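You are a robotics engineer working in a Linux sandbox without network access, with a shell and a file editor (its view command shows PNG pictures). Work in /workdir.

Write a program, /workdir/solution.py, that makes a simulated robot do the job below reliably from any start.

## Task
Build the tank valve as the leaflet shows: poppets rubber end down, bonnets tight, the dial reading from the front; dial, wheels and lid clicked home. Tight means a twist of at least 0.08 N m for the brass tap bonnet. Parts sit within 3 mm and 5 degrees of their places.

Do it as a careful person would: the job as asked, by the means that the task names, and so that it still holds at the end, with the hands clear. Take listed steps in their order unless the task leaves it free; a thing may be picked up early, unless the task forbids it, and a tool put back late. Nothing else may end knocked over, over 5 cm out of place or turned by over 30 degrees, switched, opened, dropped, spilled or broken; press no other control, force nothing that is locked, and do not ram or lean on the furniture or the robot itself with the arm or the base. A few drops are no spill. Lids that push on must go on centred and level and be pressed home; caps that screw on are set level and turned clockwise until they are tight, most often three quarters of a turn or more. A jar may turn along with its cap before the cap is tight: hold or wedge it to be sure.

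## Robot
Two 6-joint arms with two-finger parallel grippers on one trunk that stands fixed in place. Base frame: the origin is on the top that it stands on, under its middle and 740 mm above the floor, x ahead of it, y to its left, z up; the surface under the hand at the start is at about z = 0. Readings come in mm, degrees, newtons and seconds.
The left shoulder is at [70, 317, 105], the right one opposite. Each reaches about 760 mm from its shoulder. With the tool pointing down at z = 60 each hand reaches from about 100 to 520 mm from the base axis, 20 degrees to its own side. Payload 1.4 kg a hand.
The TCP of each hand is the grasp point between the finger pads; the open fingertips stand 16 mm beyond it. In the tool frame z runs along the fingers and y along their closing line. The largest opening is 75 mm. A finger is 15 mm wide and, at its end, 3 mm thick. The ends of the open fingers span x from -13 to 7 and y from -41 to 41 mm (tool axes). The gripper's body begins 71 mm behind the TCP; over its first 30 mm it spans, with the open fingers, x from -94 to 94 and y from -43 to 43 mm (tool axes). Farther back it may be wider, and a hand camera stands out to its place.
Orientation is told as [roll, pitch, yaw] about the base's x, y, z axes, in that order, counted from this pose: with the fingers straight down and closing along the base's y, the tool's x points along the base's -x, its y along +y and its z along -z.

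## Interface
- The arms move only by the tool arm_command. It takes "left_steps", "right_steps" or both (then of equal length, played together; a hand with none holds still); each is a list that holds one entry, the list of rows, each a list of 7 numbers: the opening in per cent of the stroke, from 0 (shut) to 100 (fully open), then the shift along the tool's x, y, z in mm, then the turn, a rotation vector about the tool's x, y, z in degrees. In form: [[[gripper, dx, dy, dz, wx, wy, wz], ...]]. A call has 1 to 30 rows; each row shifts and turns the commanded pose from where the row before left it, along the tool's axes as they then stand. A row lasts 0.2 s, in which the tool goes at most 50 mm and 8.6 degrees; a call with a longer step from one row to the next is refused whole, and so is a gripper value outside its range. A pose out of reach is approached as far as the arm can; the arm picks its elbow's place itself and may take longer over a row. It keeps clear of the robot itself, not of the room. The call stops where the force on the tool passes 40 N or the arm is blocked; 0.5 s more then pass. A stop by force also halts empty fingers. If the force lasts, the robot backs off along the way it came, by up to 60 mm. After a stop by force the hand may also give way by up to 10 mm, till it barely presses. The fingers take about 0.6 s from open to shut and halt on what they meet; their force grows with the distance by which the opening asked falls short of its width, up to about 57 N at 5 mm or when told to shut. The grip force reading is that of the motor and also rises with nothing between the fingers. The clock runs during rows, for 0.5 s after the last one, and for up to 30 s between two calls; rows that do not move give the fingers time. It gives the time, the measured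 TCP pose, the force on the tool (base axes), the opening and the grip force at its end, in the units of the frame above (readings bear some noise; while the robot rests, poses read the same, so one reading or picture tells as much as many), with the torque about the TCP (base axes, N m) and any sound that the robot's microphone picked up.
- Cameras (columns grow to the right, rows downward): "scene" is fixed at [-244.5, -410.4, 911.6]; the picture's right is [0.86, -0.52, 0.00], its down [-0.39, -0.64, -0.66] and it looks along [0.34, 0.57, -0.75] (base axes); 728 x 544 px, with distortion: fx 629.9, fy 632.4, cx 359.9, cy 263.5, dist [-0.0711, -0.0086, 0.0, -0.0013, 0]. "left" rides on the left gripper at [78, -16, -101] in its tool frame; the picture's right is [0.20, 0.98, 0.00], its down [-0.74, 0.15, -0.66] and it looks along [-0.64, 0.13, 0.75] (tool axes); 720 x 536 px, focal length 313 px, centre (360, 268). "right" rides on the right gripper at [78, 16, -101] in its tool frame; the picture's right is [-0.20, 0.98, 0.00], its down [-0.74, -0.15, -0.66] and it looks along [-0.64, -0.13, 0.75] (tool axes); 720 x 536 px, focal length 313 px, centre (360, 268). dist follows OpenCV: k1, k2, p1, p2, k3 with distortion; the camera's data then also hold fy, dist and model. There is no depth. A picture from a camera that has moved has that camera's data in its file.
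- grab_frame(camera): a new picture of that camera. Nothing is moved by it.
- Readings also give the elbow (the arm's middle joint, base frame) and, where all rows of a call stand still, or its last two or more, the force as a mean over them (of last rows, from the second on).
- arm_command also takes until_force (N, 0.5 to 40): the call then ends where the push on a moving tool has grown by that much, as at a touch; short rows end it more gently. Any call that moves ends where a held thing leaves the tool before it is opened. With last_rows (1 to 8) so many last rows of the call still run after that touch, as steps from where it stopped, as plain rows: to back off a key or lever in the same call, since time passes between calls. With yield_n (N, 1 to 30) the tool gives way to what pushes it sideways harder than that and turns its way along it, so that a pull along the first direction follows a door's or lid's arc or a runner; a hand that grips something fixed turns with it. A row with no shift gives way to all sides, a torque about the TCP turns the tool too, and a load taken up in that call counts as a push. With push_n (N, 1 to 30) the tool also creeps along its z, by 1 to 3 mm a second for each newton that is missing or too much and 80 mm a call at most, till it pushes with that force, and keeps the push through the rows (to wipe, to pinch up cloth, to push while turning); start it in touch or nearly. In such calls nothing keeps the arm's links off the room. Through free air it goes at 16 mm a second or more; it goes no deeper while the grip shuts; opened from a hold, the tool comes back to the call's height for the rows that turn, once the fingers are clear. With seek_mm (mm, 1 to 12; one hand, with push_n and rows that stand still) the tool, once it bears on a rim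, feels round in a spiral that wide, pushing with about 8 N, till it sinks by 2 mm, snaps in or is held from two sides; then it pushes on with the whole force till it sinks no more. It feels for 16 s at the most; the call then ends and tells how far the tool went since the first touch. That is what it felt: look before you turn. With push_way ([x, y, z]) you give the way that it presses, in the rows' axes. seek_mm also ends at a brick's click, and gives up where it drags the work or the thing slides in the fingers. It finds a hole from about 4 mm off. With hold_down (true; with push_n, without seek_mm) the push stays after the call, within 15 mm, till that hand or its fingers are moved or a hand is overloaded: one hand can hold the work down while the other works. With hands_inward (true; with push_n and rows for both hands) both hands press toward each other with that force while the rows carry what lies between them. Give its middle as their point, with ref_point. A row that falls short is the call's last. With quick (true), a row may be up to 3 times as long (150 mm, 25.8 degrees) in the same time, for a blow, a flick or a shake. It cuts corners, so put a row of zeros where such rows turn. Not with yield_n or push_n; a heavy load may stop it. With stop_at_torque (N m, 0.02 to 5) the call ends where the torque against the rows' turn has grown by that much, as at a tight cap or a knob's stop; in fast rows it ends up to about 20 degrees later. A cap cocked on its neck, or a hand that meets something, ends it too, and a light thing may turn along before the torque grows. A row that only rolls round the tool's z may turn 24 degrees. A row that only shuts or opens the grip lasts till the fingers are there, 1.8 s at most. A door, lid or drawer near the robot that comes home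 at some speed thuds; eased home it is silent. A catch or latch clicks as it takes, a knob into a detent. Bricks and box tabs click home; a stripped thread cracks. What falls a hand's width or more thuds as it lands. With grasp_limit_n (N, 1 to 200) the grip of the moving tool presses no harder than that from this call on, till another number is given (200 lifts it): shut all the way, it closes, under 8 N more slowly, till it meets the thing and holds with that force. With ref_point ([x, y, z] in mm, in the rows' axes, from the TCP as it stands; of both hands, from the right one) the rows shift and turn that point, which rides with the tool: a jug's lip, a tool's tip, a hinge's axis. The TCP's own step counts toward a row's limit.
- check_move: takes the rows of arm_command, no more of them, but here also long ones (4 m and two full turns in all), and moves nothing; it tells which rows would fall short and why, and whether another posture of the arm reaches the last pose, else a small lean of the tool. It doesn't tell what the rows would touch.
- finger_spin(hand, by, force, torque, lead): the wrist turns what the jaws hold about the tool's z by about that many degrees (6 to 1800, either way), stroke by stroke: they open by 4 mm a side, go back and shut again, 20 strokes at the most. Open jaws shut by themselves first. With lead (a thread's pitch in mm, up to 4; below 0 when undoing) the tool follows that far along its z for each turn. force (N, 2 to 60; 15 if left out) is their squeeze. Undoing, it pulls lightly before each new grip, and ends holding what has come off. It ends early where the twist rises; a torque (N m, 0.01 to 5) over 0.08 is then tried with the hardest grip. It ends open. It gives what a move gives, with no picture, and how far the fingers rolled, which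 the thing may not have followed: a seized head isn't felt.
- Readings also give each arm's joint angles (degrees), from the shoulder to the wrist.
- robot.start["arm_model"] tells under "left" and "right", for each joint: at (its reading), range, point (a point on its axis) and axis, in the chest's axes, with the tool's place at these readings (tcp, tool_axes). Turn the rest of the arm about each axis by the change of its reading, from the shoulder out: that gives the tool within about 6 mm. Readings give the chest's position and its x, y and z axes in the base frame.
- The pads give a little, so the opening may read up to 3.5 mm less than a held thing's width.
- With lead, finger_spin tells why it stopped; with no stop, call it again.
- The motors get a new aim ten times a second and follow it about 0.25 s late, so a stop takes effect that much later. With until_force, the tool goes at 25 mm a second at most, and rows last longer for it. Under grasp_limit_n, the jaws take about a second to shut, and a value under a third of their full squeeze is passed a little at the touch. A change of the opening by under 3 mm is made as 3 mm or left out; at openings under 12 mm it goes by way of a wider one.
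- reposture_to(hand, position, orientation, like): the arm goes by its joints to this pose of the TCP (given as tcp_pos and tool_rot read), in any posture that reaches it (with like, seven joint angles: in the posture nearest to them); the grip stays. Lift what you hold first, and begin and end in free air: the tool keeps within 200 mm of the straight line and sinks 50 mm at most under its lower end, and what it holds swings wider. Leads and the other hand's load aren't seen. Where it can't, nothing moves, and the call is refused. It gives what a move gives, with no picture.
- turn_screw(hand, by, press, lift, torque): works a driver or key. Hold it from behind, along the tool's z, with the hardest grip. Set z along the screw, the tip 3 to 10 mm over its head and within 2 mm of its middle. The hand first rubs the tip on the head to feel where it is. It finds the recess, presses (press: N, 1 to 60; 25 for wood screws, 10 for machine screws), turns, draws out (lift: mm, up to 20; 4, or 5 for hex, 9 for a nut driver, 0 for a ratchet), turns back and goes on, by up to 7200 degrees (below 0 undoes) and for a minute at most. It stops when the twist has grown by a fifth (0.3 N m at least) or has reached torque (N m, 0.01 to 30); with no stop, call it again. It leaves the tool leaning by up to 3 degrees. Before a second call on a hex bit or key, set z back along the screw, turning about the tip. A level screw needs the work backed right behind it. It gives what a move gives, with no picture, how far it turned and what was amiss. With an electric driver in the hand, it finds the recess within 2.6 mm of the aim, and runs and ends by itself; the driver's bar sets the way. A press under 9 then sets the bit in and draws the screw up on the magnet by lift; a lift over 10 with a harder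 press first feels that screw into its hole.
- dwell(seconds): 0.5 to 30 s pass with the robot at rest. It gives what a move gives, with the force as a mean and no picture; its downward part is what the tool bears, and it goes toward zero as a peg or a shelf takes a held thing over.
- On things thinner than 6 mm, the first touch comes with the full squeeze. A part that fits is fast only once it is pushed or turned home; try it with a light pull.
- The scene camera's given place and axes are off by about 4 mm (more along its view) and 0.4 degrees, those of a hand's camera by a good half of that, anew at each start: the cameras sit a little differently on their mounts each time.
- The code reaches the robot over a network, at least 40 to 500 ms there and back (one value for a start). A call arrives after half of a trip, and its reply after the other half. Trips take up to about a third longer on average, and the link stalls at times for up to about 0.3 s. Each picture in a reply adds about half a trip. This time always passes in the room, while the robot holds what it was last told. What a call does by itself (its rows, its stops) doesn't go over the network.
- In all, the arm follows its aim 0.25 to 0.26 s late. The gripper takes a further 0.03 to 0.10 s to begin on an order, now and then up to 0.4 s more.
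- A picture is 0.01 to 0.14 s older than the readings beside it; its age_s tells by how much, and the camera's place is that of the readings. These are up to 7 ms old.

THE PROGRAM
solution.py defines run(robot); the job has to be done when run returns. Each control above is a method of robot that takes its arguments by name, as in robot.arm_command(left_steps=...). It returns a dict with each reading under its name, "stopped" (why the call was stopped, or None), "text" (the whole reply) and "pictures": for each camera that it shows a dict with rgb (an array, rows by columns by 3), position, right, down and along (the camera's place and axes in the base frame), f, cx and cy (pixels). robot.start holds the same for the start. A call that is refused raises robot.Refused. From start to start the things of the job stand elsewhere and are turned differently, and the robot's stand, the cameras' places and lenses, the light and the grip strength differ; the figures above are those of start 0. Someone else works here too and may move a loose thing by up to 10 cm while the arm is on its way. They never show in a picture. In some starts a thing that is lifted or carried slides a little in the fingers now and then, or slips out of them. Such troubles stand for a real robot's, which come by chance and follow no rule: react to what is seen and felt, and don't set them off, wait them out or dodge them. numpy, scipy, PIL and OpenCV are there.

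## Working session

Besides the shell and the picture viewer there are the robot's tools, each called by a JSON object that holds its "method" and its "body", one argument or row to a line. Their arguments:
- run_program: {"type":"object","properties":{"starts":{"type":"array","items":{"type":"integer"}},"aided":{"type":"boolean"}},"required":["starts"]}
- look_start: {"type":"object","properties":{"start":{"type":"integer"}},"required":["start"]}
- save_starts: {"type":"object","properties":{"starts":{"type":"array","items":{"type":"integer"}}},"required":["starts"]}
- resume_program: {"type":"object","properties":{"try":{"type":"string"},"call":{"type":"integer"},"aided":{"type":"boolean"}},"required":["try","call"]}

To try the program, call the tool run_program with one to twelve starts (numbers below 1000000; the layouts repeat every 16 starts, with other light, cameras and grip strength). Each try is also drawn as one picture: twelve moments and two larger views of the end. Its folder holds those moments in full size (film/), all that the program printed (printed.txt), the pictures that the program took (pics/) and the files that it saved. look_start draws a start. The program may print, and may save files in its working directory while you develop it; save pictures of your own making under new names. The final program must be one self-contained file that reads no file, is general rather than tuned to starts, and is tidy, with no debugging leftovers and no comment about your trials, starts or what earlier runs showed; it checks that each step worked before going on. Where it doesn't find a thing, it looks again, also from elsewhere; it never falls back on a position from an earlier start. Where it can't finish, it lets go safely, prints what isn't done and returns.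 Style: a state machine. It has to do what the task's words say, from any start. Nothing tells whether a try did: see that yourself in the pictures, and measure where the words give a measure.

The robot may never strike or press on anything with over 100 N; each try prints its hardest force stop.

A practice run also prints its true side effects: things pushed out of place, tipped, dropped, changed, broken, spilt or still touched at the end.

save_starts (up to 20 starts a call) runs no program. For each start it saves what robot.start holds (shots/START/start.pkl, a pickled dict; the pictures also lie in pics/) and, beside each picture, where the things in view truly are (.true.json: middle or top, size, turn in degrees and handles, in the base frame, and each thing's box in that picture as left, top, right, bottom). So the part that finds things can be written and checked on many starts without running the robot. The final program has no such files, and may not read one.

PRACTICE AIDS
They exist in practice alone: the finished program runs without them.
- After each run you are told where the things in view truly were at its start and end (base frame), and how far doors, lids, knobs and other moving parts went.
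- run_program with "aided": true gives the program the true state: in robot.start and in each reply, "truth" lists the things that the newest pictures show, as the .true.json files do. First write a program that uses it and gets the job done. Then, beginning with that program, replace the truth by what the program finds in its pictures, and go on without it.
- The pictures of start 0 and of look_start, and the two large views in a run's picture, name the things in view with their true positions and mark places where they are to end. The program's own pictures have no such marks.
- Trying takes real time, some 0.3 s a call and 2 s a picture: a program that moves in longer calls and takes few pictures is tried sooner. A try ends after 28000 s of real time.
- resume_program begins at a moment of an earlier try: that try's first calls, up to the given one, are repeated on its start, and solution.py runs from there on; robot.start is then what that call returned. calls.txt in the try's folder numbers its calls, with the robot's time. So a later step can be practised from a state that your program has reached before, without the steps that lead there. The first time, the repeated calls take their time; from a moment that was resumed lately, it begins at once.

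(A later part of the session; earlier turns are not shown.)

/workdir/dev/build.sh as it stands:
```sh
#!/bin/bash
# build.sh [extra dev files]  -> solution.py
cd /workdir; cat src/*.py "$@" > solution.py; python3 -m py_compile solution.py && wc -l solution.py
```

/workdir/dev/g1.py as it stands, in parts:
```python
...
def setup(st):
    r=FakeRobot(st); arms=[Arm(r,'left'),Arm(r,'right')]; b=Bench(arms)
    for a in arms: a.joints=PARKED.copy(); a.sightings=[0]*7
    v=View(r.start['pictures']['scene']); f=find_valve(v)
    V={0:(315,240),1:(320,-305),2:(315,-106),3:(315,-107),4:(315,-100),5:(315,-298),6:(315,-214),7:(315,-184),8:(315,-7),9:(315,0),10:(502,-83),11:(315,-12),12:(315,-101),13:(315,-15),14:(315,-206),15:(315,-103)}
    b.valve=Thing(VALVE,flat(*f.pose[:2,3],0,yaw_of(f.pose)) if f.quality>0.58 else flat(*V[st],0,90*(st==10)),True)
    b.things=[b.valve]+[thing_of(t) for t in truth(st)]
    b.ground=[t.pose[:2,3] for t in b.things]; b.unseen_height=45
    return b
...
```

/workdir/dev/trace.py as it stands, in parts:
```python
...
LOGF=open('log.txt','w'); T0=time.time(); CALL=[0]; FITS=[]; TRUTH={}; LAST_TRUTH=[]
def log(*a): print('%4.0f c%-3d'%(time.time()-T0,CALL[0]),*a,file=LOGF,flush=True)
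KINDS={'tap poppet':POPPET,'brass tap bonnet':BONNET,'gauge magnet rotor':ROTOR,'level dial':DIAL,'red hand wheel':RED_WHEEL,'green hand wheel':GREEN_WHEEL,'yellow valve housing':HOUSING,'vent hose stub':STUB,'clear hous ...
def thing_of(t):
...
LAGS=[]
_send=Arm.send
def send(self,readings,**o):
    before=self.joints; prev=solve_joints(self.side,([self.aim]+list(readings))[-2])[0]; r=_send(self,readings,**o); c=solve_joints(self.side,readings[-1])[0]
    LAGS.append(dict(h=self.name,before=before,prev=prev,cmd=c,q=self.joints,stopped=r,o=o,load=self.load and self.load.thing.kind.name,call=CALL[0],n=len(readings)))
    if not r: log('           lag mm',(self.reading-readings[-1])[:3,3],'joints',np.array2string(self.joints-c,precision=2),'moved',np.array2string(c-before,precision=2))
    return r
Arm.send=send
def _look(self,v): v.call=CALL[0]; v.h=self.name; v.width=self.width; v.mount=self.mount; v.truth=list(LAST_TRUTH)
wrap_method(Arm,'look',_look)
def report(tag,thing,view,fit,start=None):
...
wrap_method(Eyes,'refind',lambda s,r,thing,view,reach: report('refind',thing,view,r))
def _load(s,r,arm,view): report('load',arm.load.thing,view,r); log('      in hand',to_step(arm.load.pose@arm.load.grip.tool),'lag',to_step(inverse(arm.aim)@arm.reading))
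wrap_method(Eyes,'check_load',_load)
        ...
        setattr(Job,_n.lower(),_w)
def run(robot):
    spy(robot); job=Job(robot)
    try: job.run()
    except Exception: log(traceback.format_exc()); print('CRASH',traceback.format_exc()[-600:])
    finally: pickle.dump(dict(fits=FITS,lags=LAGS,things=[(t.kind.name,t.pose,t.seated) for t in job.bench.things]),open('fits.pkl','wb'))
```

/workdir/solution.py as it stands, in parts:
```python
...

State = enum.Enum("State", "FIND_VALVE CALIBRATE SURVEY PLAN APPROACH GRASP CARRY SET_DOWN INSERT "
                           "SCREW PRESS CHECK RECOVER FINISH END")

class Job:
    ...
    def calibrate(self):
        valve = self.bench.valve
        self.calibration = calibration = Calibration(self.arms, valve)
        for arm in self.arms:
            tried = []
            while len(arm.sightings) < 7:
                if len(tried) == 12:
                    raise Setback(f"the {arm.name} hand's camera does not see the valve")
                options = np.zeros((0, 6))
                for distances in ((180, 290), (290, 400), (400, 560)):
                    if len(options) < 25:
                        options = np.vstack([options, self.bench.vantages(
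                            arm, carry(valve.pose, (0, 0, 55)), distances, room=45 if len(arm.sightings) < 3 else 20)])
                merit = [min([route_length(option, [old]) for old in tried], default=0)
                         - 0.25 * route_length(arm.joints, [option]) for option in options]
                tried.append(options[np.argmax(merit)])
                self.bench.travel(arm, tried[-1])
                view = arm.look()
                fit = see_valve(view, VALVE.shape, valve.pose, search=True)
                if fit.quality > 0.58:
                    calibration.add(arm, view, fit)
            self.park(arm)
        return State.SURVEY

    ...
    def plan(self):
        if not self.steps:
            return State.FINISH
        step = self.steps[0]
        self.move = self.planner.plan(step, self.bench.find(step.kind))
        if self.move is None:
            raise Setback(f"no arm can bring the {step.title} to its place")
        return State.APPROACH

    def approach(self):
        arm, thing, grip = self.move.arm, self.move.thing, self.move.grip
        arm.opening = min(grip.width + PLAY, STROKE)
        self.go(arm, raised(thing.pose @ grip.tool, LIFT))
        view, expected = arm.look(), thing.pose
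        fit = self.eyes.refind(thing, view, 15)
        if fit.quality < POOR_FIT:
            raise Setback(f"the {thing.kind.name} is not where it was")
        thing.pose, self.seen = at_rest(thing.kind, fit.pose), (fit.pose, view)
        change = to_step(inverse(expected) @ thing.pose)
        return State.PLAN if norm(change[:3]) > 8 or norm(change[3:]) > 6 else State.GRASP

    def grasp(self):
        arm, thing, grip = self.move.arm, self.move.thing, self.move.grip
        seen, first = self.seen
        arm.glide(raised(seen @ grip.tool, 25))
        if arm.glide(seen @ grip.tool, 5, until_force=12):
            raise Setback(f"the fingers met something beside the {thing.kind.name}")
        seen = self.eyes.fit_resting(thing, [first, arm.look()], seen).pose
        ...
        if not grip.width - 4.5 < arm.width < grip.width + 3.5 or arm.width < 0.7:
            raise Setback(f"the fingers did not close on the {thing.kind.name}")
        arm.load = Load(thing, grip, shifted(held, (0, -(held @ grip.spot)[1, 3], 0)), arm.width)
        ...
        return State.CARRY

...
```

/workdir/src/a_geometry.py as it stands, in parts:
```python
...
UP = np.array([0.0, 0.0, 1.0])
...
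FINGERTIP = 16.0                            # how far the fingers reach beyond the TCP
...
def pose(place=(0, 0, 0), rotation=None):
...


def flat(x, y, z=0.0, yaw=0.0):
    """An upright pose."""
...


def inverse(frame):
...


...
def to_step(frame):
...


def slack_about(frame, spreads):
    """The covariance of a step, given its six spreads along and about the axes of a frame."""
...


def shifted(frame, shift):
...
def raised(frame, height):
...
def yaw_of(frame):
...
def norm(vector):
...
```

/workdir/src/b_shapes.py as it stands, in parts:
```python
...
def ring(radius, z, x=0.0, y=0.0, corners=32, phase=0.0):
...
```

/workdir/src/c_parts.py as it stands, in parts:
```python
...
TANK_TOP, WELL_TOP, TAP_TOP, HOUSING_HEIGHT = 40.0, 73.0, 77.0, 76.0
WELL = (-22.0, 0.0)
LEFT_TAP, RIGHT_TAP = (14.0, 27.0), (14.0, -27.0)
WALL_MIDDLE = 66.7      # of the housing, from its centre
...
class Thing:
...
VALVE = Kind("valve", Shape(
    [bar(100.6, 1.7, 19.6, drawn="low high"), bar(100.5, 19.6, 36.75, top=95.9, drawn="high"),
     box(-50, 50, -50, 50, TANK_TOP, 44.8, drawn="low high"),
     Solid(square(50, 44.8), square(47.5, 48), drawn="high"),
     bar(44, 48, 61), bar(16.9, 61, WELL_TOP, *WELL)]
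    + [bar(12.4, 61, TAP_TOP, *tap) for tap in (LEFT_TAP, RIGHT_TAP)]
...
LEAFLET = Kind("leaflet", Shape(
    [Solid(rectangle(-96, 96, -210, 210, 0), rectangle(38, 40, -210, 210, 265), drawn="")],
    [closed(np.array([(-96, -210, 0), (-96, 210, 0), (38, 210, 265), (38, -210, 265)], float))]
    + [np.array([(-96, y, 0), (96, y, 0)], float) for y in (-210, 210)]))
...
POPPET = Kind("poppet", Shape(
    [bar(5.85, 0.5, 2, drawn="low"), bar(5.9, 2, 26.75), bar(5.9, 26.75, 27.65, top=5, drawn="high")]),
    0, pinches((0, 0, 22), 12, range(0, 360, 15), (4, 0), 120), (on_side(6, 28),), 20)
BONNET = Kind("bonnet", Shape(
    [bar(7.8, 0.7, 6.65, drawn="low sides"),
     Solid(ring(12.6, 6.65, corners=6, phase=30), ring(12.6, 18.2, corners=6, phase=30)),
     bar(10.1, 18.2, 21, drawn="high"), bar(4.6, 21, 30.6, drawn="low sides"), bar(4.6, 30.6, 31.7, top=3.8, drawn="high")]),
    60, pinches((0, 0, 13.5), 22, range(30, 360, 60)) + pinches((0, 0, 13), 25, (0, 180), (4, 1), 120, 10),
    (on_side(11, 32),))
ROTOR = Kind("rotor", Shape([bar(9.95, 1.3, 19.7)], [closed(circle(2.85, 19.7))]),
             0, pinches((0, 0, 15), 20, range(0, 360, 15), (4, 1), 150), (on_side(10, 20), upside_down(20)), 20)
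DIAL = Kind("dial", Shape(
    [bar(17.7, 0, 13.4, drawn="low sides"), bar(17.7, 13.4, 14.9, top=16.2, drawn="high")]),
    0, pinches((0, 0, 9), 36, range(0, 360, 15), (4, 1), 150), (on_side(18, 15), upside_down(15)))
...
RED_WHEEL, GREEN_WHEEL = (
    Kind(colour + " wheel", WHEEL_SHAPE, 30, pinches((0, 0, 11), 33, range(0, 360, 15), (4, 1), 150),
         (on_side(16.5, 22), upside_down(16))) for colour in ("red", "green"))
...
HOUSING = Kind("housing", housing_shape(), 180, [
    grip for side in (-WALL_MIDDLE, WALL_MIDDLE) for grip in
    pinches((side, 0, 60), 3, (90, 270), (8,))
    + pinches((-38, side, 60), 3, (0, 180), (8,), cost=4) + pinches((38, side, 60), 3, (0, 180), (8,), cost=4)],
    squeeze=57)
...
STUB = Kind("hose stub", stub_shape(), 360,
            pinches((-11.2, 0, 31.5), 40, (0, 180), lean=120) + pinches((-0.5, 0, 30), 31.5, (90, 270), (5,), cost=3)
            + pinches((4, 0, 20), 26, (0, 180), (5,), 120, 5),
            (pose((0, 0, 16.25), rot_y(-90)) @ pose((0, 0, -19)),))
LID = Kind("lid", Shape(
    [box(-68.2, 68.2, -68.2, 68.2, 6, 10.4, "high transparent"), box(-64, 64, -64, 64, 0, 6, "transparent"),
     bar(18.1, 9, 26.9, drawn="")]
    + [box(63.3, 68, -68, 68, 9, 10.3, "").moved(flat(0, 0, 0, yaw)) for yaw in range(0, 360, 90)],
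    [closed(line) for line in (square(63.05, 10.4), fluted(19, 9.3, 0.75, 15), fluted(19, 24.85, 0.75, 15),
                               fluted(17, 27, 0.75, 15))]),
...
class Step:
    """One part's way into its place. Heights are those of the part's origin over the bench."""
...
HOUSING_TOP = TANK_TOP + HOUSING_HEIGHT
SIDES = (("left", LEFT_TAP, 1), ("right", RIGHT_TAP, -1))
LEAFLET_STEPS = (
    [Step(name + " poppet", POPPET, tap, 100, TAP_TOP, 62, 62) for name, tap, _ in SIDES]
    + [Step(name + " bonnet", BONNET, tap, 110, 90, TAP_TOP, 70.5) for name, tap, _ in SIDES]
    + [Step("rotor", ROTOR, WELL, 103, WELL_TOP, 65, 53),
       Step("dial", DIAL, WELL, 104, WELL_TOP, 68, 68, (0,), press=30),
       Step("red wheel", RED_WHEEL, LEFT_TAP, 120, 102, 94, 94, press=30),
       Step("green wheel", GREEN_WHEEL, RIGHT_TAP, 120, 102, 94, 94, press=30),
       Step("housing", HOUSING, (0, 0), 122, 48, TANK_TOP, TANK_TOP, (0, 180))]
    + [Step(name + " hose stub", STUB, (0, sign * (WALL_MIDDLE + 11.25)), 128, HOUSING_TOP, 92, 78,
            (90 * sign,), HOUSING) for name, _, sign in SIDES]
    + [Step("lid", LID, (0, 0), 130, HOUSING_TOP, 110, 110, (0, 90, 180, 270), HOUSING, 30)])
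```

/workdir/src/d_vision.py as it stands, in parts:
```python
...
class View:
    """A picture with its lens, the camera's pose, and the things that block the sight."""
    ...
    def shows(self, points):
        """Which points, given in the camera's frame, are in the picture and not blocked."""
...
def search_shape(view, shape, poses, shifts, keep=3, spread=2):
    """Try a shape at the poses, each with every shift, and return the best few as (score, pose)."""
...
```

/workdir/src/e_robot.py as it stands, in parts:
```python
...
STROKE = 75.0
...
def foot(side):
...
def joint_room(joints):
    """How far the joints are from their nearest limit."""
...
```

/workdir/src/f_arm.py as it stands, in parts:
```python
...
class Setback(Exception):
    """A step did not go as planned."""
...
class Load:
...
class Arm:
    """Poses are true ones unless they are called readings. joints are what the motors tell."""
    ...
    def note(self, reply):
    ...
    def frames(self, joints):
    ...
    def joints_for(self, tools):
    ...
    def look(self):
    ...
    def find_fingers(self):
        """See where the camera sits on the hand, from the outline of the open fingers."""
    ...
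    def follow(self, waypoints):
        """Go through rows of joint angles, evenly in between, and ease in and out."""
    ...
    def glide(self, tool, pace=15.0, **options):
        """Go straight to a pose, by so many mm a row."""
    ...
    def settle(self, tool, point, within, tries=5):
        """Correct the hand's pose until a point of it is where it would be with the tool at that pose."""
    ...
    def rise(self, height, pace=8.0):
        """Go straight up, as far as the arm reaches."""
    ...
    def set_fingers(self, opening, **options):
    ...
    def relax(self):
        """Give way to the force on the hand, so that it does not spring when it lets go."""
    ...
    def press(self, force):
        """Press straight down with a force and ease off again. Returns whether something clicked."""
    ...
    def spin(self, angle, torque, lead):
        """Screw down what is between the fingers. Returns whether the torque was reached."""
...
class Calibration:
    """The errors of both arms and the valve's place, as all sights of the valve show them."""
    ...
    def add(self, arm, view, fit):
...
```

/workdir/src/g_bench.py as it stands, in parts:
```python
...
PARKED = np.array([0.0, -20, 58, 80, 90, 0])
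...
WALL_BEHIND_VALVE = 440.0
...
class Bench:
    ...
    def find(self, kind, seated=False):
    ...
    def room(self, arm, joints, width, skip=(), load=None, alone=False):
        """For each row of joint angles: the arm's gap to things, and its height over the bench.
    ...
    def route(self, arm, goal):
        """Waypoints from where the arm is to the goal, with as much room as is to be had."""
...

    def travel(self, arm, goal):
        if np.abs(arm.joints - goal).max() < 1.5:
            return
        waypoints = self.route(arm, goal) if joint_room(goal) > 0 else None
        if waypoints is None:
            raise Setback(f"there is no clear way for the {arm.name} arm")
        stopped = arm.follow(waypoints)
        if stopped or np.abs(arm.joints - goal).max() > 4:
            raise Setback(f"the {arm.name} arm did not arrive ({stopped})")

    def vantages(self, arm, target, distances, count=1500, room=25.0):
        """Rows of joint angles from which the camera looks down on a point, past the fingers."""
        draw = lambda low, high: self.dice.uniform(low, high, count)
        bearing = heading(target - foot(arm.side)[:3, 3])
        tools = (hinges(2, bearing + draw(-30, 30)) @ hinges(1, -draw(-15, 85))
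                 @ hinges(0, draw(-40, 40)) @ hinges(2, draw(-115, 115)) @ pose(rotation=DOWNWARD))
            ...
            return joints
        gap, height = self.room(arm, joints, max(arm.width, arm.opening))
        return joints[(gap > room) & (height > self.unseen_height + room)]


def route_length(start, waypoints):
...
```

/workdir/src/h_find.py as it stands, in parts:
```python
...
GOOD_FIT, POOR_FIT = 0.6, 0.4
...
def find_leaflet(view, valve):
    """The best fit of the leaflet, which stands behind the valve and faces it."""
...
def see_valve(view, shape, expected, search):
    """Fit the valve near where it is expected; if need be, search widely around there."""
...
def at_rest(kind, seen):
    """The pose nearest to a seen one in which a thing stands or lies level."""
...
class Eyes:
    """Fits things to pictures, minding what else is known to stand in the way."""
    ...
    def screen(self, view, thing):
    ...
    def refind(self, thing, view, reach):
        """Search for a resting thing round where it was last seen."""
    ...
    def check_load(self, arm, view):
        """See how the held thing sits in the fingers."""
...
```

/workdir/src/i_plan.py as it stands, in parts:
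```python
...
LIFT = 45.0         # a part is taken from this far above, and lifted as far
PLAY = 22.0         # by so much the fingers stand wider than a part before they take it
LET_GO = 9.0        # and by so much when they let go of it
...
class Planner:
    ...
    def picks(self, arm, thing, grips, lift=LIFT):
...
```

View /workdir/runs/012_start4/film.png

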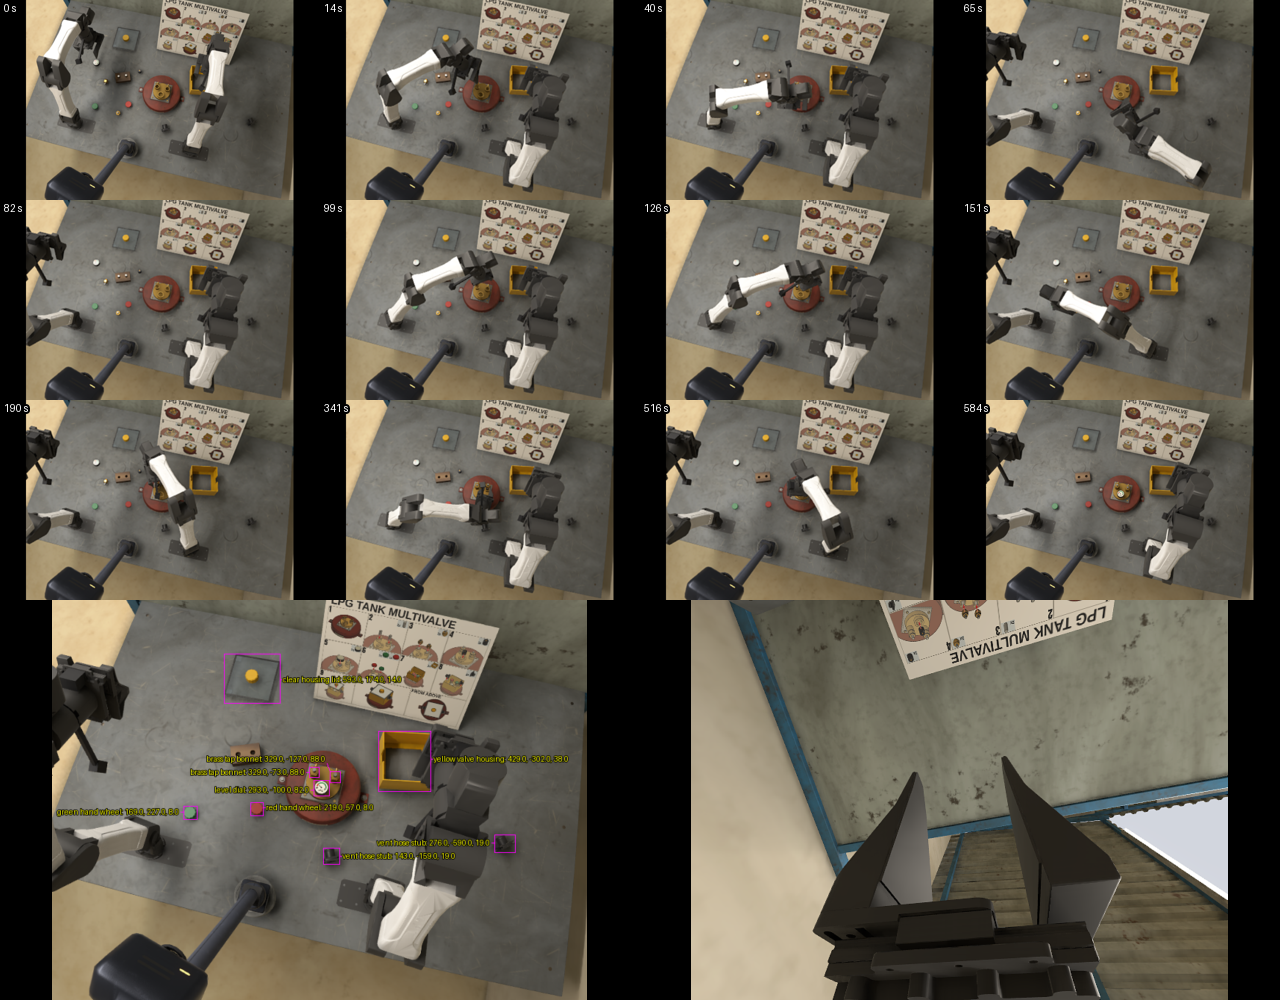

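```bash
cd /workdir && python3 - <<'E'
p='/workdir/src/c_parts.py'; s=open(p).read()
a=s.index("LEAFLET_STEPS = (")
s=s[:a]+'''LEAFLET_STEPS = (
    [Step(name + " poppet", POPPET, tap, 100, TAP_TOP, 62, 62) for name, tap, _ in SIDES]
    + [Step(name + " bonnet", BONNET, tap, 110, 90, TAP_TOP, 72) for name, tap, _ in SIDES]
    + [Step("rotor", ROTOR, WELL, 103, WELL_TOP, 65, 61),
       Step("dial", DIAL, WELL, 108, 82, 75.5, 74.3, (0,), press=30),
       Step("red wheel", RED_WHEEL, LEFT_TAP, 122, 104, 95, 94, press=30),
       Step("green wheel", GREEN_WHEEL, RIGHT_TAP, 122, 104, 95, 94, press=30),
       Step("housing", HOUSING, (0, 0), 122, 48, TANK_TOP, TANK_TOP, (0, 180))]
    + [Step(name + " hose stub", STUB, (0, sign * (WALL_MIDDLE + 11.25)), 132, HOUSING_TOP, 82, 78,
            (90 * sign,), HOUSING) for name, _, sign in SIDES]
    + [Step("lid", LID, (0, 0), 134, HOUSING_TOP, 111, 110, (0, 90, 180, 270), HOUSING, 30)])

'''
open(p,'w').write(s)
p='/workdir/src/g_bench.py'; s=open(p).read()
a=s.index("    def travel(self"); b=s.index("    def vantages(")
s=s[:a]+'''    def travel(self, arm, goal):
        def short_by():
            step = to_step(inverse(arm.tool) @ arm.frames(goal)[-1][0])
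            return max(norm(step[:3]), 2 * norm(step[3:]))

        if short_by() < 5:
            return
        waypoints = self.route(arm, goal) if joint_room(goal) > 0 else None
        if waypoints is None:
            raise Setback(f"there is no clear way for the {arm.name} arm")
        stopped = arm.follow(waypoints)
        if stopped or short_by() > 15:
            raise Setback(f"the {arm.name} arm did not arrive ({stopped})")

'''+s[b:]
open(p,'w').write(s)
E
cat > src/j_search.py <<'E'

# --------------------------------------------------------------------------------------
# Where to look next for things that are missing.
# --------------------------------------------------------------------------------------

class Search:
    """For each cell of the bench, the hope that a missing thing is there."""

    def __init__(self, bench):
        self.bench = bench
        cells = np.array([(x, y, 10.0) for x in range(25, 850, 25) for y in range(-950, 951, 25)])
        reach = np.min([np.linalg.norm(cells - foot(arm.side)[:3, 3], axis=1) for arm in bench.arms], axis=0)
        local = carry(inverse(bench.valve.pose), cells)
        self.cells = cells[(reach > 70) & (reach < 780) & (local[:, 0] < WALL_BEHIND_VALVE)]
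        self.hope = self.around(bench.valve.pose, 480)

    def around(self, place, radius):
        return 1 / (1 + (np.linalg.norm(self.cells[:, :2] - place[:2, 3], axis=1) / radius) ** 8)

    def expect_near(self, place):
        self.hope = sum(self.around(place, radius) * share for radius, share in ((130, 1), (260, 0.2), (600, 0.04)))

    def chances(self, camera):
        """How likely a hand's camera at a pose is to show a thing in each cell."""
        local = carry(inverse(camera), self.cells)
        x, y = (local[:, :2] / np.maximum(local[:, 2:], 1)).T
        open_sight = (np.abs(x) < 1.05) & (-0.78 < y) & (y < 0.5) & ((y < -0.2) | (np.abs(x) > 0.45 + 0.6 * y))
        return open_sight * np.clip((620 - np.linalg.norm(local, axis=1)) / 300, 0, 1)

    def looked(self, view):
        shown = view.shows(carry(inverse(view.camera), self.cells))
        self.hope *= 1 - self.chances(view.camera) * np.where(shown, 0.85, 0.4)

    def next_look(self):
        """The arm and the joint angles that promise the most for the way."""
        options = []
        for index in self.bench.dice.choice(len(self.cells), 8, p=self.hope ** 2 / np.sum(self.hope ** 2)):
            for arm in self.bench.arms:
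                rows = self.bench.vantages(arm, self.cells[index], (230, 420), 400, alone=True)[:25]
                for joints, tool in zip(rows, arm.frames(rows)[-1] if len(rows) else ()):
                    gain = self.hope @ self.chances(tool @ arm.mount)
                    options.append((gain / (400 + route_length(arm.joints, [joints])), arm, joints))
        if not options:
            raise Setback("no arm can look there")
        return max(options, key=lambda option: option[0])[1:]

E
python3 - <<'E'
p='/workdir/src/g_bench.py'; s=open(p).read()
s=s.replace("def vantages(self, arm, target, distances, count=1500, room=25.0):","def vantages(self, arm, target, distances, count=1500, room=25.0, alone=False):")
s=s.replace("gap, height = self.room(arm, joints, max(arm.width, arm.opening))\n        return joints[","gap, height = self.room(arm, joints, max(arm.width, arm.opening), alone=alone)\n        return joints[")
open(p,'w').write(s)
E
cat > src/k_job.py <<'E'

# --------------------------------------------------------------------------------------
# The job, as a state machine. Each state is a method that returns the next state.
# --------------------------------------------------------------------------------------

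State = enum.Enum("State", "FIND_VALVE CALIBRATE SURVEY PLAN APPROACH GRASP CARRY SET_DOWN INSERT "
                           "SCREW PRESS CHECK RECOVER FINISH END")

TIGHT = 0.2         # N m; the twist that a bonnet is turned to
HOVER = 3.0         # a part is lined up this far over what it goes into


class Job:
    def __init__(self, robot):
        self.robot = robot
        self.arms = [Arm(robot, "left"), Arm(robot, "right")]
        self.bench = Bench(self.arms)
        self.eyes, self.planner = Eyes(self.bench), Planner(self.bench)
        self.search = None
        self.steps = list(LEAFLET_STEPS)    # those that are still to be done
        self.move = None
        self.setbacks = 0                   # within the step at hand
        self.fast = False                   # whether its part has clicked, or is tight

    def run(self):
        state = State.FIND_VALVE
        while state is not State.END:
            try:
                state = getattr(self, state.name.lower())()
            except (Setback, self.robot.Refused) as trouble:
                print("Setback:", trouble)
                self.setbacks += 1
                state = State.END if state is State.FINISH else State.RECOVER if self.setbacks < 8 else State.FINISH

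    def park(self, arm):
        if np.abs(arm.joints - PARKED).max() > 8:
            self.bench.travel(arm, PARKED)

    def go(self, arm, joints):
        """Move an arm, with the other one out of the way."""
        for other in self.arms:
            if other is not arm:
                self.park(other)
        self.bench.travel(arm, np.ravel(joints))

    # Getting to know the bench --------------------------------------------------------

    def find_valve(self):
        views = [View(self.robot.start["pictures"]["scene"])]
        for arm in self.arms:
            arm.find_fingers()
            arm.opening = 15
            self.park(arm)
        views.append(View(self.robot.grab_frame(camera="scene")["pictures"]["scene"]))
        fit = max(map(find_valve, views), key=lambda fit: fit.quality)
        self.bench.valve = Thing(VALVE, flat(*fit.pose[:2, 3], 0, yaw_of(fit.pose)), True)
        fit = max((find_leaflet(view, self.bench.valve.pose) for view in views), key=lambda fit: fit.quality)
        self.bench.things += [self.bench.valve, Thing(LEAFLET, flat(*fit.pose[:2, 3], 0, yaw_of(fit.pose)), True)]
        return State.CALIBRATE

    def calibrate(self):
        valve = self.bench.valve
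        calibration = Calibration(self.arms, valve)
        for arm in self.arms:
            tried = []
            while len(arm.sightings) < 7:
                if len(tried) == 12:
                    raise Setback(f"the {arm.name} hand's camera does not see the valve")
                options = np.zeros((0, 6))
                for distances in ((180, 290), (290, 400), (400, 560)):
                    if len(options) < 25:
                        options = np.vstack([options, self.bench.vantages(
                            arm, carry(valve.pose, (0, 0, 55)), distances, room=45 if len(arm.sightings) < 3 else 20)])
                merit = [min([route_length(option, [old]) for old in tried], default=0)
                         - 0.25 * route_length(arm.joints, [option]) for option in options]
                tried.append(options[np.argmax(merit)])
                self.bench.travel(arm, tried[-1])
                view = arm.look()
                fit = see_valve(view, VALVE.shape, valve.pose, search=True)
                if fit.quality > 0.58:
                    calibration.add(arm, view, fit)
            self.park(arm)
        self.search = Search(self.bench)
        return State.SURVEY

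    def missing(self):
        needed = [step.kind for step in self.steps]
        return [kind for kind in dict.fromkeys(needed) if len(self.bench.find(kind)) < needed.count(kind)]

    def survey(self):
        for _ in range(12):
            if not self.missing():
                break
            arm, joints = self.search.next_look()
            arm.opening = 15
            self.go(arm, joints)
            view = arm.look()
            self.discover(view)
            self.search.looked(view)
        return State.PLAN

    # Fetching a part ------------------------------------------------------------------

    def plan(self):
        if not self.steps:
            return State.FINISH
        step, self.fast = self.steps[0], False
        self.move = self.planner.plan(step, self.bench.find(step.kind))
        if self.move is None:
            raise Setback(f"no arm can bring the {step.title} to its place")
        return State.APPROACH

    def approach(self):
        arm, thing, grip = self.move.arm, self.move.thing, self.move.grip
        arm.opening = min(grip.width + PLAY, STROKE)
        self.go(arm, arm.joints_for(raised(thing.pose @ grip.tool, LIFT)))
        expected, fit = thing.pose, self.eyes.refind(thing, arm.look(), 15)
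        if fit.quality < POOR_FIT:
            self.lose(thing)
            raise Setback(f"the {thing.kind.name} is not where it was")
        thing.pose = fit.pose
        change = to_step(inverse(expected) @ thing.pose)
        if norm(change[:3]) > 8 or norm(change[3:]) > 6:
            thing.pose = at_rest(thing.kind, thing.pose)
            return State.PLAN
        return State.GRASP

    def lose(self, thing):
        self.bench.things.remove(thing)
        self.search.expect_near(thing.pose)

    def grasp(self):
        arm, thing, grip = self.move.arm, self.move.thing, self.move.grip
        tool = thing.pose @ grip.tool
        arm.glide(raised(tool, 25))
        if arm.glide(tool, 5, until_force=12):
            raise Setback(f"the fingers met something beside the {thing.kind.name}")
        arm.settle(tool, (0, 0, FINGERTIP), 1.2, 3)
        held = inverse(arm.tool) @ thing.pose
        arm.set_fingers(0, grasp_limit_n=thing.kind.squeeze)
        if not grip.width - 4.5 < arm.width < grip.width + 3.5 or arm.width < 0.7:
            raise Setback(f"the fingers did not close on the {thing.kind.name}")
        arm.load = Load(thing, grip, shifted(held, (0, -(held @ grip.spot)[1, 3], 0)), arm.width)
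        arm.rise(LIFT, 10)
        self.eyes.check_load(arm, arm.look())
        return State.CARRY

    def carry(self):
        arm, step = self.move.arm, self.steps[0]
        lift = step.clear - step.release if self.move.final else LIFT
        self.go(arm, arm.joints_for(raised(self.move.goal, lift) @ inverse(arm.load.pose)))
        return State.INSERT if self.move.final else State.SET_DOWN

    def let_go(self, arm, lift):
        arm.relax()
        load, arm.load = arm.load, None
        load.thing.pose = arm.tool @ load.pose
        arm.set_fingers(load.grip.width + LET_GO)
        arm.rise(lift)

    def set_down(self):
        arm, thing = self.move.arm, self.move.thing
        self.eyes.check_load(arm, arm.look())
        tool = self.move.goal @ inverse(arm.load.pose)
        arm.glide(raised(tool, 8), 10)
        arm.glide(raised(tool, -4), 2, until_force=5)
        self.let_go(arm, LIFT)
        thing.pose = at_rest(thing.kind, thing.pose)
        return State.PLAN

    # Putting it in --------------------------------------------------------------------

    def see_base(self, view):
        base = self.bench.base(self.steps[0])
        return self.eyes.fit(base, [view], base.pose, slack_about(pose((0, 0, 70)), (2, 2, 2, 0.4, 0.4, 0.6)))

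    def sight_seat(self, arm):
        """Look at the held part and at its base. Returns the part's pose at height zero over its place."""
        step, view = self.steps[0], arm.look()
        self.eyes.check_load(arm, view)
        yaw = yaw_of(inverse(self.bench.base(step).pose) @ self.move.goal)
        return step.seat(self.see_base(view).pose, 0, yaw)

    def insert(self):
        arm, thing, step = self.move.arm, self.move.thing, self.steps[0]
        tool_at = lambda height: seat @ pose(UP * height) @ inverse(arm.load.pose)
        where = lambda: (inverse(seat) @ arm.tool @ arm.load.pose)[:3, 3]
        seat = self.sight_seat(arm)
        for height in np.arange(step.clear, step.mouth + HOVER + 10, -25):
            arm.settle(tool_at(height), arm.load.pose[:3, 3], 2.5, 1)
        arm.glide(tool_at(step.mouth + HOVER), 5, until_force=10)
        for attempt in range(7):
            seat = self.sight_seat(arm)
            self.note("seen", where())
            if attempt > 1:
                seat = seat @ pose(0.4 * attempt * ring(0.6, 0, corners=3, phase=40 * attempt)[attempt % 3])
            arm.settle(tool_at(step.mouth + HOVER - 1), arm.load.pose[:3, 3], 0.5)
            self.note("settled", where())
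            for height in (step.mouth - 3, step.release - 3):
                stopped = arm.glide(tool_at(height), 2, until_force=7)
                self.note("lowered", where())
                if stopped:
                    break
            if where()[2] < step.release + 2:
                break
            seat = self.sight_seat(arm)
            self.note("stuck", where())
            if where()[2] < step.mouth - 3:
                break
            arm.glide(raised(arm.tool, step.mouth + HOVER - where()[2]), 3)
        else:
            raise Setback(f"the {step.title} does not go in")
        if step.press:
            self.fast = arm.press(step.press)
            self.note("pressed", where(), self.fast)
        self.let_go(arm, step.clear - step.release)
        thing.pose, thing.seated = step.seat(self.bench.base(step).pose, step.home, yaw_of(inverse(self.bench.base(step).pose) @ thing.pose)), True
        return State.CHECK

    def screw(self):
        thing = self.move.thing
        grips = [grip for grip in BONNET.grips if grip.spot[2, 2] < -0.999 and grip.width < 23]
        options = [(cost + 0.02 * abs(arm.joints_for(thing.pose @ grip.tool)[0, 5]), arm, grip)
                   for arm in self.arms for cost, grip in zip(self.planner.picks(arm, thing, grips, 25), grips)
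                   if cost < np.inf]
        if not options:
            raise Setback("no hand gets straight over the bonnet")
        _, arm, grip = min(options, key=lambda option: option[0])
        self.move.arm, arm.opening = arm, grip.width + 12
        self.go(arm, arm.joints_for(raised(thing.pose @ grip.tool, 25)))
        tool = self.see_base(arm.look()).pose @ inverse(self.bench.valve.pose) @ thing.pose @ grip.tool
        arm.glide(tool, 5, until_force=12)
        arm.settle(tool, (0, 0, FINGERTIP), 1.0, 3)
        self.fast = arm.spin(1800, TIGHT, 1.2)
        arm.rise(25)
        return State.CHECK

    def check(self):
        arm, thing, step = self.move.arm, self.move.thing, self.steps[0]
        view = arm.look()
        base = self.see_base(view).pose
        home = step.seat(base, step.home, yaw_of(inverse(self.bench.base(step).pose) @ thing.pose))
        self.eyes.screen(view, thing)
        poses = [home @ flat(0, 0, 0, yaw) for yaw in (np.arange(0, step.kind.period, 6) if 0 < step.kind.period < 90 else [0])]
        starts = [home] + [each for _, each in search_shape(view, step.kind.shape, poses, np.outer(np.arange(-6, 25), UP))]
        fit = max((self.eyes.fit(thing, [view], start, (0.7, 0.7, 3, 2, 2, 4)) for start in starts), key=lambda fit: fit.quality)
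        self.note("check", step.title, fit.quality, to_step(inverse(home) @ fit.pose))
        self.checked(thing, view, fit)
        if step.kind in (BONNET, HOUSING):
            thing.pose = self.bench.base(step).pose @ inverse(base) @ fit.pose
        if step.kind is BONNET and not self.fast:
            self.setbacks += 1
            return State.SCREW if self.setbacks < 5 else State.FINISH
        self.steps.pop(0)
        self.setbacks = 0
        return State.PLAN

    def recover(self):
        for arm in self.arms:
            if arm.load and arm.width < arm.load.width - max(2.0, 0.2 * arm.load.width):
                load, arm.load = arm.load, None
                load.thing.pose = arm.tool @ load.pose
                self.lose(load.thing)
            elif arm.load:
                return State.FINISH
            elif self.move and arm is self.move.arm and arm.tool[2, 3] < 150:
                arm.set_fingers(max(arm.opening, arm.width + LET_GO))
                arm.rise(30)
        return State.SURVEY

    def finish(self):
        for arm in self.arms:
            if not arm.load:
                self.park(arm)
        return State.END


def run(robot):
    Job(robot).run()
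E
cat > dev/aided.py <<'E'


# ---- dev only: the detector is replaced by the truth ----
def _discover(self,view):
    b=self.bench; self.views=getattr(self,'views',0)+1
    FITS.append(dict(call=view.call,h=view.h,tag='survey',kind=None,pose=None,camera=view.camera,q=0,width=view.width,mount=view.mount,truth=view.truth,things=[(t.kind.name,t.pose) for t in b.things]))
    if self.views<MIN_VIEWS: return
    for t in TRUTH.values():
        k=KINDS[t['name']]
        if k is LEAFLET or t['foot_top_z'][0]>35: continue
        n=len([x for x in b.things if x.kind is k])
        if n<(2 if k in(POPPET,BONNET,STUB) else 1) and not any(x.kind is k and norm(x.middle-t['centre'])<15 for x in b.things): b.things.append(thing_of(t)); log('FOUND',t)
    b.ground=[t.pose[:2,3] for t in b.things]; b.unseen_height=45
Job.discover=_discover
Job.checked=lambda s,thing,view,fit: report('check',thing,view,fit)
MIN_VIEWS=7
E
python3 - <<'E'
p='/workdir/dev/trace.py'; s=open(p).read()
a=s.index("LAGS=[]"); b=s.index("def _look(")
s=s[:a]+'''LAGS=[]
_send=Arm.send
def send(self,readings,**o):
    r=_send(self,readings,**o)
    if not r: log('           lag mm',(self.reading-readings[-1])[:3,3])
    return r
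Arm.send=send
'''+s[b:]
s=s.replace(",'lag',to_step(inverse(arm.aim)@arm.reading))",")")
s=s.replace("def run(robot):","_print=print\ndef print(*a,**k):\n    _print(*a,**k)\n    if 'file' not in k: log('PRINT',*a)\ndef run(robot):")
s=s.replace("def log(*a): print(","_print=print\ndef log(*a): _print(").replace("_print=print\ndef print","def print")
open(p,'w').write(s)
E
dev/build.sh dev/trace.py dev/aided.py; tail -30 dev/trace.py | head -12; cat > dev/s1.py <<'E'
from g1 import *
b=setup(4); b.things=b.things[:1]+[t for t in b.things if t.kind is LEAFLET]; S=Search(b); b.unseen_height=80
for a in b.arms: a.width=a.opening=15
for k in range(8):
    t=time.time(); arm,j=S.next_look(); cam=arm.frames(j)[-1][0]@arm.mount; arm.joints=j
    for o in b.arms:
        if o is not arm: o.joints=PARKED
    h=S.hope.sum(); S.hope*=1-.85*S.chances(cam); print(arm.name,j,cam[:3,3],cam[:3,2],h.round(),S.hope.sum().round(),round(time.time()-t,1))
E
cd dev && OMP_NUM_THREADS=1 python3 s1.py
```

```text
1847 solution.py
def report(tag,thing,view,fit,start=None):
    c=carry(fit.pose,thing.kind.shape.middle)
    T=[t for t in view.truth if KINDS.get(t['name']) is thing.kind]; t=min(T,key=lambda t:norm(c-t['centre']),default=None)
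    log('  ',tag,thing.kind.name,'q%.2f'%fit.quality,fit.points,'at',c,'tilt %.1f yaw %.1f'%(angle_between(fit.pose[:3,2],UP),yaw_of(fit.pose)),*(['TRUE',t['centre'],t['tilt'],t['yaw']] if t else []))
    FITS.append(dict(call=view.call,h=view.h,tag=tag,kind=thing.kind.name,pose=fit.pose,camera=view.camera,q=fit.quality,width=view.width,mount=view.mount,screens=None))
wrap_method(Eyes,'refind',lambda s,r,thing,view,reach: report('refind',thing,view,r))
def _load(s,r,arm,view): report('load',arm.load.thing,view,r); log('      in hand',to_step(arm.load.pose@arm.load.grip.tool))
wrap_method(Eyes,'check_load',_load)
def _base(s,r,view): b=s.bench.base(s.steps[0]); report('base',b,view,r); log('      base off',to_step(flat(0,0,-75)@inverse(b.pose)@r.pose@flat(0,0,75)))
wrap_method(Job,'see_base',_base)
def _fr(s,r,thing,views,*a):
    if len(views)>1: report('two',thing,views[-1],r)
right [ 41.52   1.42  97.51  63.27 120.42  31.47] [ 215.59 -116.74  199.77] [ 0.95 -0.19 -0.26] 987.0 826.0 0.2
right [ 64.22   2.75  97.41  77.11 108.72  66.88] [ 90.42 -26.54 209.48] [ 0.83 -0.23 -0.5 ] 826.0 682.0 0.2
left [ -15.73  -11.98  114.27   77.92   60.54 -109.3 ] [272.89 436.07 180.09] [ 0.17 -0.93 -0.34] 682.0 560.0 0.2
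right [ 6.78  9.32 85.34 50.13 83.86 -4.77] [ 346.69 -253.15  221.46] [ 0.96  0.12 -0.25] 560.0 475.0 0.1
left [74.4  23.   75.62 56.   75.13 98.54] [  55.07 -169.58  287.27] [ 0.44 -0.05 -0.9 ] 475.0 393.0 0.1
left [ 79.85  27.97  73.62  52.77 128.13  69.46] [  86.68 -158.76  154.9 ] [ 0.99 -0.   -0.14] 393.0 342.0 0.2
right [ -7.64 -27.36 114.05  77.09 123.09  69.18] [ 233.05 -257.41  219.82] [ 0.05 -0.97 -0.24] 342.0 292.0 0.1
left [ 37.06 -12.91 109.37  81.4   84.64 -21.02] [150.86 259.77 248.47] [ 0.43 -0.55 -0.72] 292.0 254.0 0.1
```

```bash
cd /workdir && python3 - <<'E'
p='/workdir/src/k_job.py'; s=open(p).read()
s=s.replace("""        calibration = Calibration(self.arms, valve)
""","""        calibration, views = Calibration(self.arms, valve), []
""")
s=s.replace("""                    calibration.add(arm, view, fit)
            self.park(arm)
        self.search = Search(self.bench)
""","""                    calibration.add(arm, view, fit)
                    views.append((arm, view))
            self.park(arm)
        self.search = Search(self.bench)
        for arm, view in views:
            view.camera = arm.frames(view.joints)[-1][0] @ arm.mount
            self.discover(view)
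            self.search.looked(view)
""")
open(p,'w').write(s)
E
sed -i 's/MIN_VIEWS=7/MIN_VIEWS=14+6/' dev/aided.py; dev/build.sh dev/trace.py dev/aided.py
```

```text
1852 solution.py
```

{"method": "run_program", "body": {
  "starts": [4,1,2,8],
  "aided": true
}}

```text
start 4: the program ran to its end; ended at 1202 s after 541 calls; force stops 0; side effects: none; picture: runs/013_start4/film.png
truly, at the start (base frame, mm): tap poppet middle [352.0, 145.0, 24.0], turned -69.0 degrees; tap poppet middle [366.0, 108.0, 24.0], turned -69.0 degrees; gauge magnet rotor middle [416.0, 47.0, 10.0], turned -100.0 degrees; yellow valve housing middle [429.0, -302.0, 38.0], turned -80.0 degrees; vent hose stub middle [143.0, -159.0, 19.0], turned 24.0 degrees; vent hose stub middle [276.0, -590.0, 19.0], turned 37.0 degrees; brass tap bonnet middle [162.0, 96.0, 16.0], turned -123.0 degrees; red hand wheel middle [219.0, 57.0, 8.0], turned 32.0 degrees; brass tap bonnet middle [311.0, 212.0, 11.0], turned -179.0 degrees; green hand wheel middle [169.0, 227.0, 8.0], turned -150.0 degrees; level dial middle [410.0, 297.0, 8.0], turned -120.0 degrees; clear housing lid middle [593.0, 174.0, 14.0], turned -88.0 degrees; small drilled block middle [359.0, 126.0, 11.0], turned -69.0 degrees; tank valve leaflet middle [667.0, -224.0, 133.0], turned -90.0 degrees
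truly, at the end (base frame, mm): yellow valve housing middle [315.0, -100.0, 78.0], turned -90.0 degrees; vent hose stub middle [140.0, -63.0, 16.0], turned -178.0 degrees; vent hose stub middle [316.0, -23.0, 97.0], turned 90.0 degrees; red hand wheel middle [329.0, -73.0, 101.0], turned 15.0 degrees; green hand wheel middle [329.0, -127.0, 101.0], turned 180.0 degrees; level dial middle [293.0, -100.0, 82.0], turned -89.0 degrees; clear housing lid middle [593.0, 174.0, 14.0], turned -88.0 degrees
Setback: the dial has slipped out of the fingers
Setback: the hose stub has slipped out of the fingers
Setback: no arm can bring the right hose stub to its place
Setback: no arm can bring the right hose stub to its place
Setback: no arm can bring the right hose stub to its place
Setback: no arm can bring the right hose stub to its place
Setback: no arm can bring the right hose stub to its place
Setback: no arm can bring the right hose stub to its place
Setback: no arm can bring the right hose stub to its place

start 1: the program ran to its end; ended at 738 s after 311 calls; force stops 0; side effects: none; picture: runs/013_start1/film.png
truly, at the start (base frame, mm): tap poppet middle [187.0, -86.0, 24.0], turned -94.0 degrees; gauge magnet rotor middle [323.0, -50.0, 10.0], turned 23.0 degrees; yellow valve housing middle [135.0, -530.0, 38.0], turned 45.0 degrees; vent hose stub middle [374.0, -459.0, 19.0], turned 172.0 degrees; vent hose stub middle [199.0, -747.0, 19.0], turned 72.0 degrees; brass tap bonnet middle [275.0, -43.0, 16.0], turned -129.0 degrees; red hand wheel middle [406.0, -183.0, 8.0], turned 66.0 degrees; brass tap bonnet middle [188.0, 34.0, 11.0], turned 152.0 degrees; green hand wheel middle [382.0, 188.0, 8.0], turned -90.0 degrees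; level dial middle [358.0, 63.0, 8.0], turned -79.0 degrees; clear housing lid middle [520.0, 37.0, 14.0], turned -76.0 degrees; tank valve leaflet middle [596.0, -353.0, 133.0], turned -91.0 degrees; small drilled block middle [186.0, -106.0, 11.0], turned -94.0 degrees
truly, at the end (base frame, mm): yellow valve housing middle [315.0, -300.0, 78.0], turned 90.0 degrees; vent hose stub middle [315.0, -377.0, 97.0], turned -90.0 degrees; vent hose stub middle [316.0, -222.0, 97.0], turned 90.0 degrees; brass tap bonnet middle [329.0, -273.0, 88.0], turned 105.0 degrees; red hand wheel middle [329.0, -273.0, 101.0], turned 31.0 degrees; brass tap bonnet middle [329.0, -327.0, 88.0], turned -134.0 degrees; green hand wheel middle [329.0, -327.0, 101.0], turned -29.0 degrees; level dial middle [293.0, -300.0, 82.0], turned -89.0 degrees; clear housing lid middle [315.0, -300.0, 123.0], turned -90.0 degrees

start 2: the program ran to its end; ended at 547 s after 179 calls; force stops 0; side effects: none; picture: runs/013_start2/film.png
truly, at the start (base frame, mm): tap poppet middle [125.0, 6.0, 24.0], turned -77.0 degrees; tap poppet middle [171.0, -82.0, 14.0], turned -155.0 degrees; gauge magnet rotor middle [362.0, 300.0, 10.0], turned 77.0 degrees; yellow valve housing middle [378.0, -347.0, 38.0], turned 87.0 degrees; vent hose stub middle [236.0, -237.0, 19.0], turned 119.0 degrees; vent hose stub middle [350.0, -483.0, 19.0], turned 30.0 degrees; brass tap bonnet middle [319.0, 83.0, 16.0], turned -98.0 degrees; red hand wheel middle [455.0, 4.0, 8.0], turned 51.0 degrees; brass tap bonnet middle [154.0, 176.0, 16.0], turned -51.0 degrees; green hand wheel middle [278.0, 326.0, 8.0], turned 77.0 degrees; level dial middle [318.0, 187.0, 8.0], turned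 148.0 degrees; clear housing lid middle [455.0, 144.0, 14.0], turned 33.0 degrees; tank valve leaflet middle [578.0, -278.0, 133.0], turned -89.0 degrees; small drilled block middle [129.0, -14.0, 11.0], turned -77.0 degrees
truly, at the end (base frame, mm): gauge magnet rotor middle [334.0, 254.0, 10.0], turned -139.0 degrees; yellow valve housing middle [378.0, -347.0, 38.0], turned 87.0 degrees; vent hose stub middle [236.0, -237.0, 19.0], turned 119.0 degrees; vent hose stub middle [350.0, -483.0, 19.0], turned 30.0 degrees; brass tap bonnet middle [329.0, -127.0, 88.0], turned -90.0 degrees; red hand wheel middle [455.0, 4.0, 8.0], turned 51.0 degrees; brass tap bonnet middle [329.0, -73.0, 88.0], turned -150.0 degrees; green hand wheel middle [278.0, 326.0, 8.0], turned 77.0 degrees; level dial middle [318.0, 187.0, 8.0], turned 148.0 degrees; clear housing lid middle [455.0, 144.0, 14.0], turned 33.0 degrees
Setback: the rotor has slipped out of the fingers
Setback: no arm can bring the rotor to its place
Setback: no arm can bring the rotor to its place
Setback: no arm can bring the rotor to its place
Setback: no arm can bring the rotor to its place
Setback: no arm can bring the rotor to its place
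Setback: no arm can bring the rotor to its place
Setback: no arm can bring the rotor to its place

start 8: the program ran to its end; ended at 348 s after 168 calls; force stops 0; side effects: none; picture: runs/013_start8/film.png
truly, at the start (base frame, mm): tap poppet middle [304.0, 209.0, 24.0], turned -58.0 degrees; gauge magnet rotor middle [447.0, 79.0, 10.0], turned -122.0 degrees; yellow valve housing middle [422.0, -243.0, 38.0], turned 71.0 degrees; vent hose stub middle [294.0, -362.0, 19.0], turned -177.0 degrees; vent hose stub middle [158.0, -210.0, 19.0], turned -14.0 degrees; red hand wheel middle [160.0, 91.0, 8.0], turned 33.0 degrees; brass tap bonnet middle [172.0, 406.0, 11.0], turned -15.0 degrees; green hand wheel middle [463.0, 196.0, 8.0], turned 21.0 degrees; level dial middle [382.0, 410.0, 8.0], turned 67.0 degrees; clear housing lid middle [519.0, 334.0, 14.0], turned 18.0 degrees; small drilled block middle [315.0, 192.0, 11.0], turned -58.0 degrees; tank valve leaflet middle [662.0, -111.0, 133.0], turned -92.0 degrees
truly, at the end (base frame, mm): gauge magnet rotor middle [447.0, 79.0, 10.0], turned -122.0 degrees; yellow valve housing middle [422.0, -243.0, 38.0], turned 71.0 degrees; vent hose stub middle [294.0, -362.0, 19.0], turned -177.0 degrees; vent hose stub middle [158.0, -210.0, 19.0], turned -14.0 degrees; brass tap bonnet middle [329.0, 27.0, 91.0], turned -113.0 degrees; red hand wheel middle [160.0, 91.0, 8.0], turned 33.0 degrees; brass tap bonnet middle [172.0, 406.0, 11.0], turned -15.0 degrees; green hand wheel middle [463.0, 196.0, 8.0], turned 21.0 degrees; level dial middle [382.0, 410.0, 8.0], turned 67.0 degrees; clear housing lid middle [519.0, 334.0, 14.0], turned 18.0 degrees; small drilled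 block middle [315.0, 192.0, 11.0], turned -58.0 degrees
Setback: the fingers met something beside the bonnet
Setback: the fingers met something beside the bonnet
Setback: the fingers met something beside the bonnet
Setback: the fingers met something beside the bonnet
Setback: the fingers met something beside the bonnet
Setback: the fingers met something beside the bonnet
Setback: the fingers met something beside the bonnet
Setback: the fingers met something beside the bonnet
```

```bash
cd /workdir; ls runs | tail -4
```

```text
013_start1
013_start2
013_start4
013_start8
```

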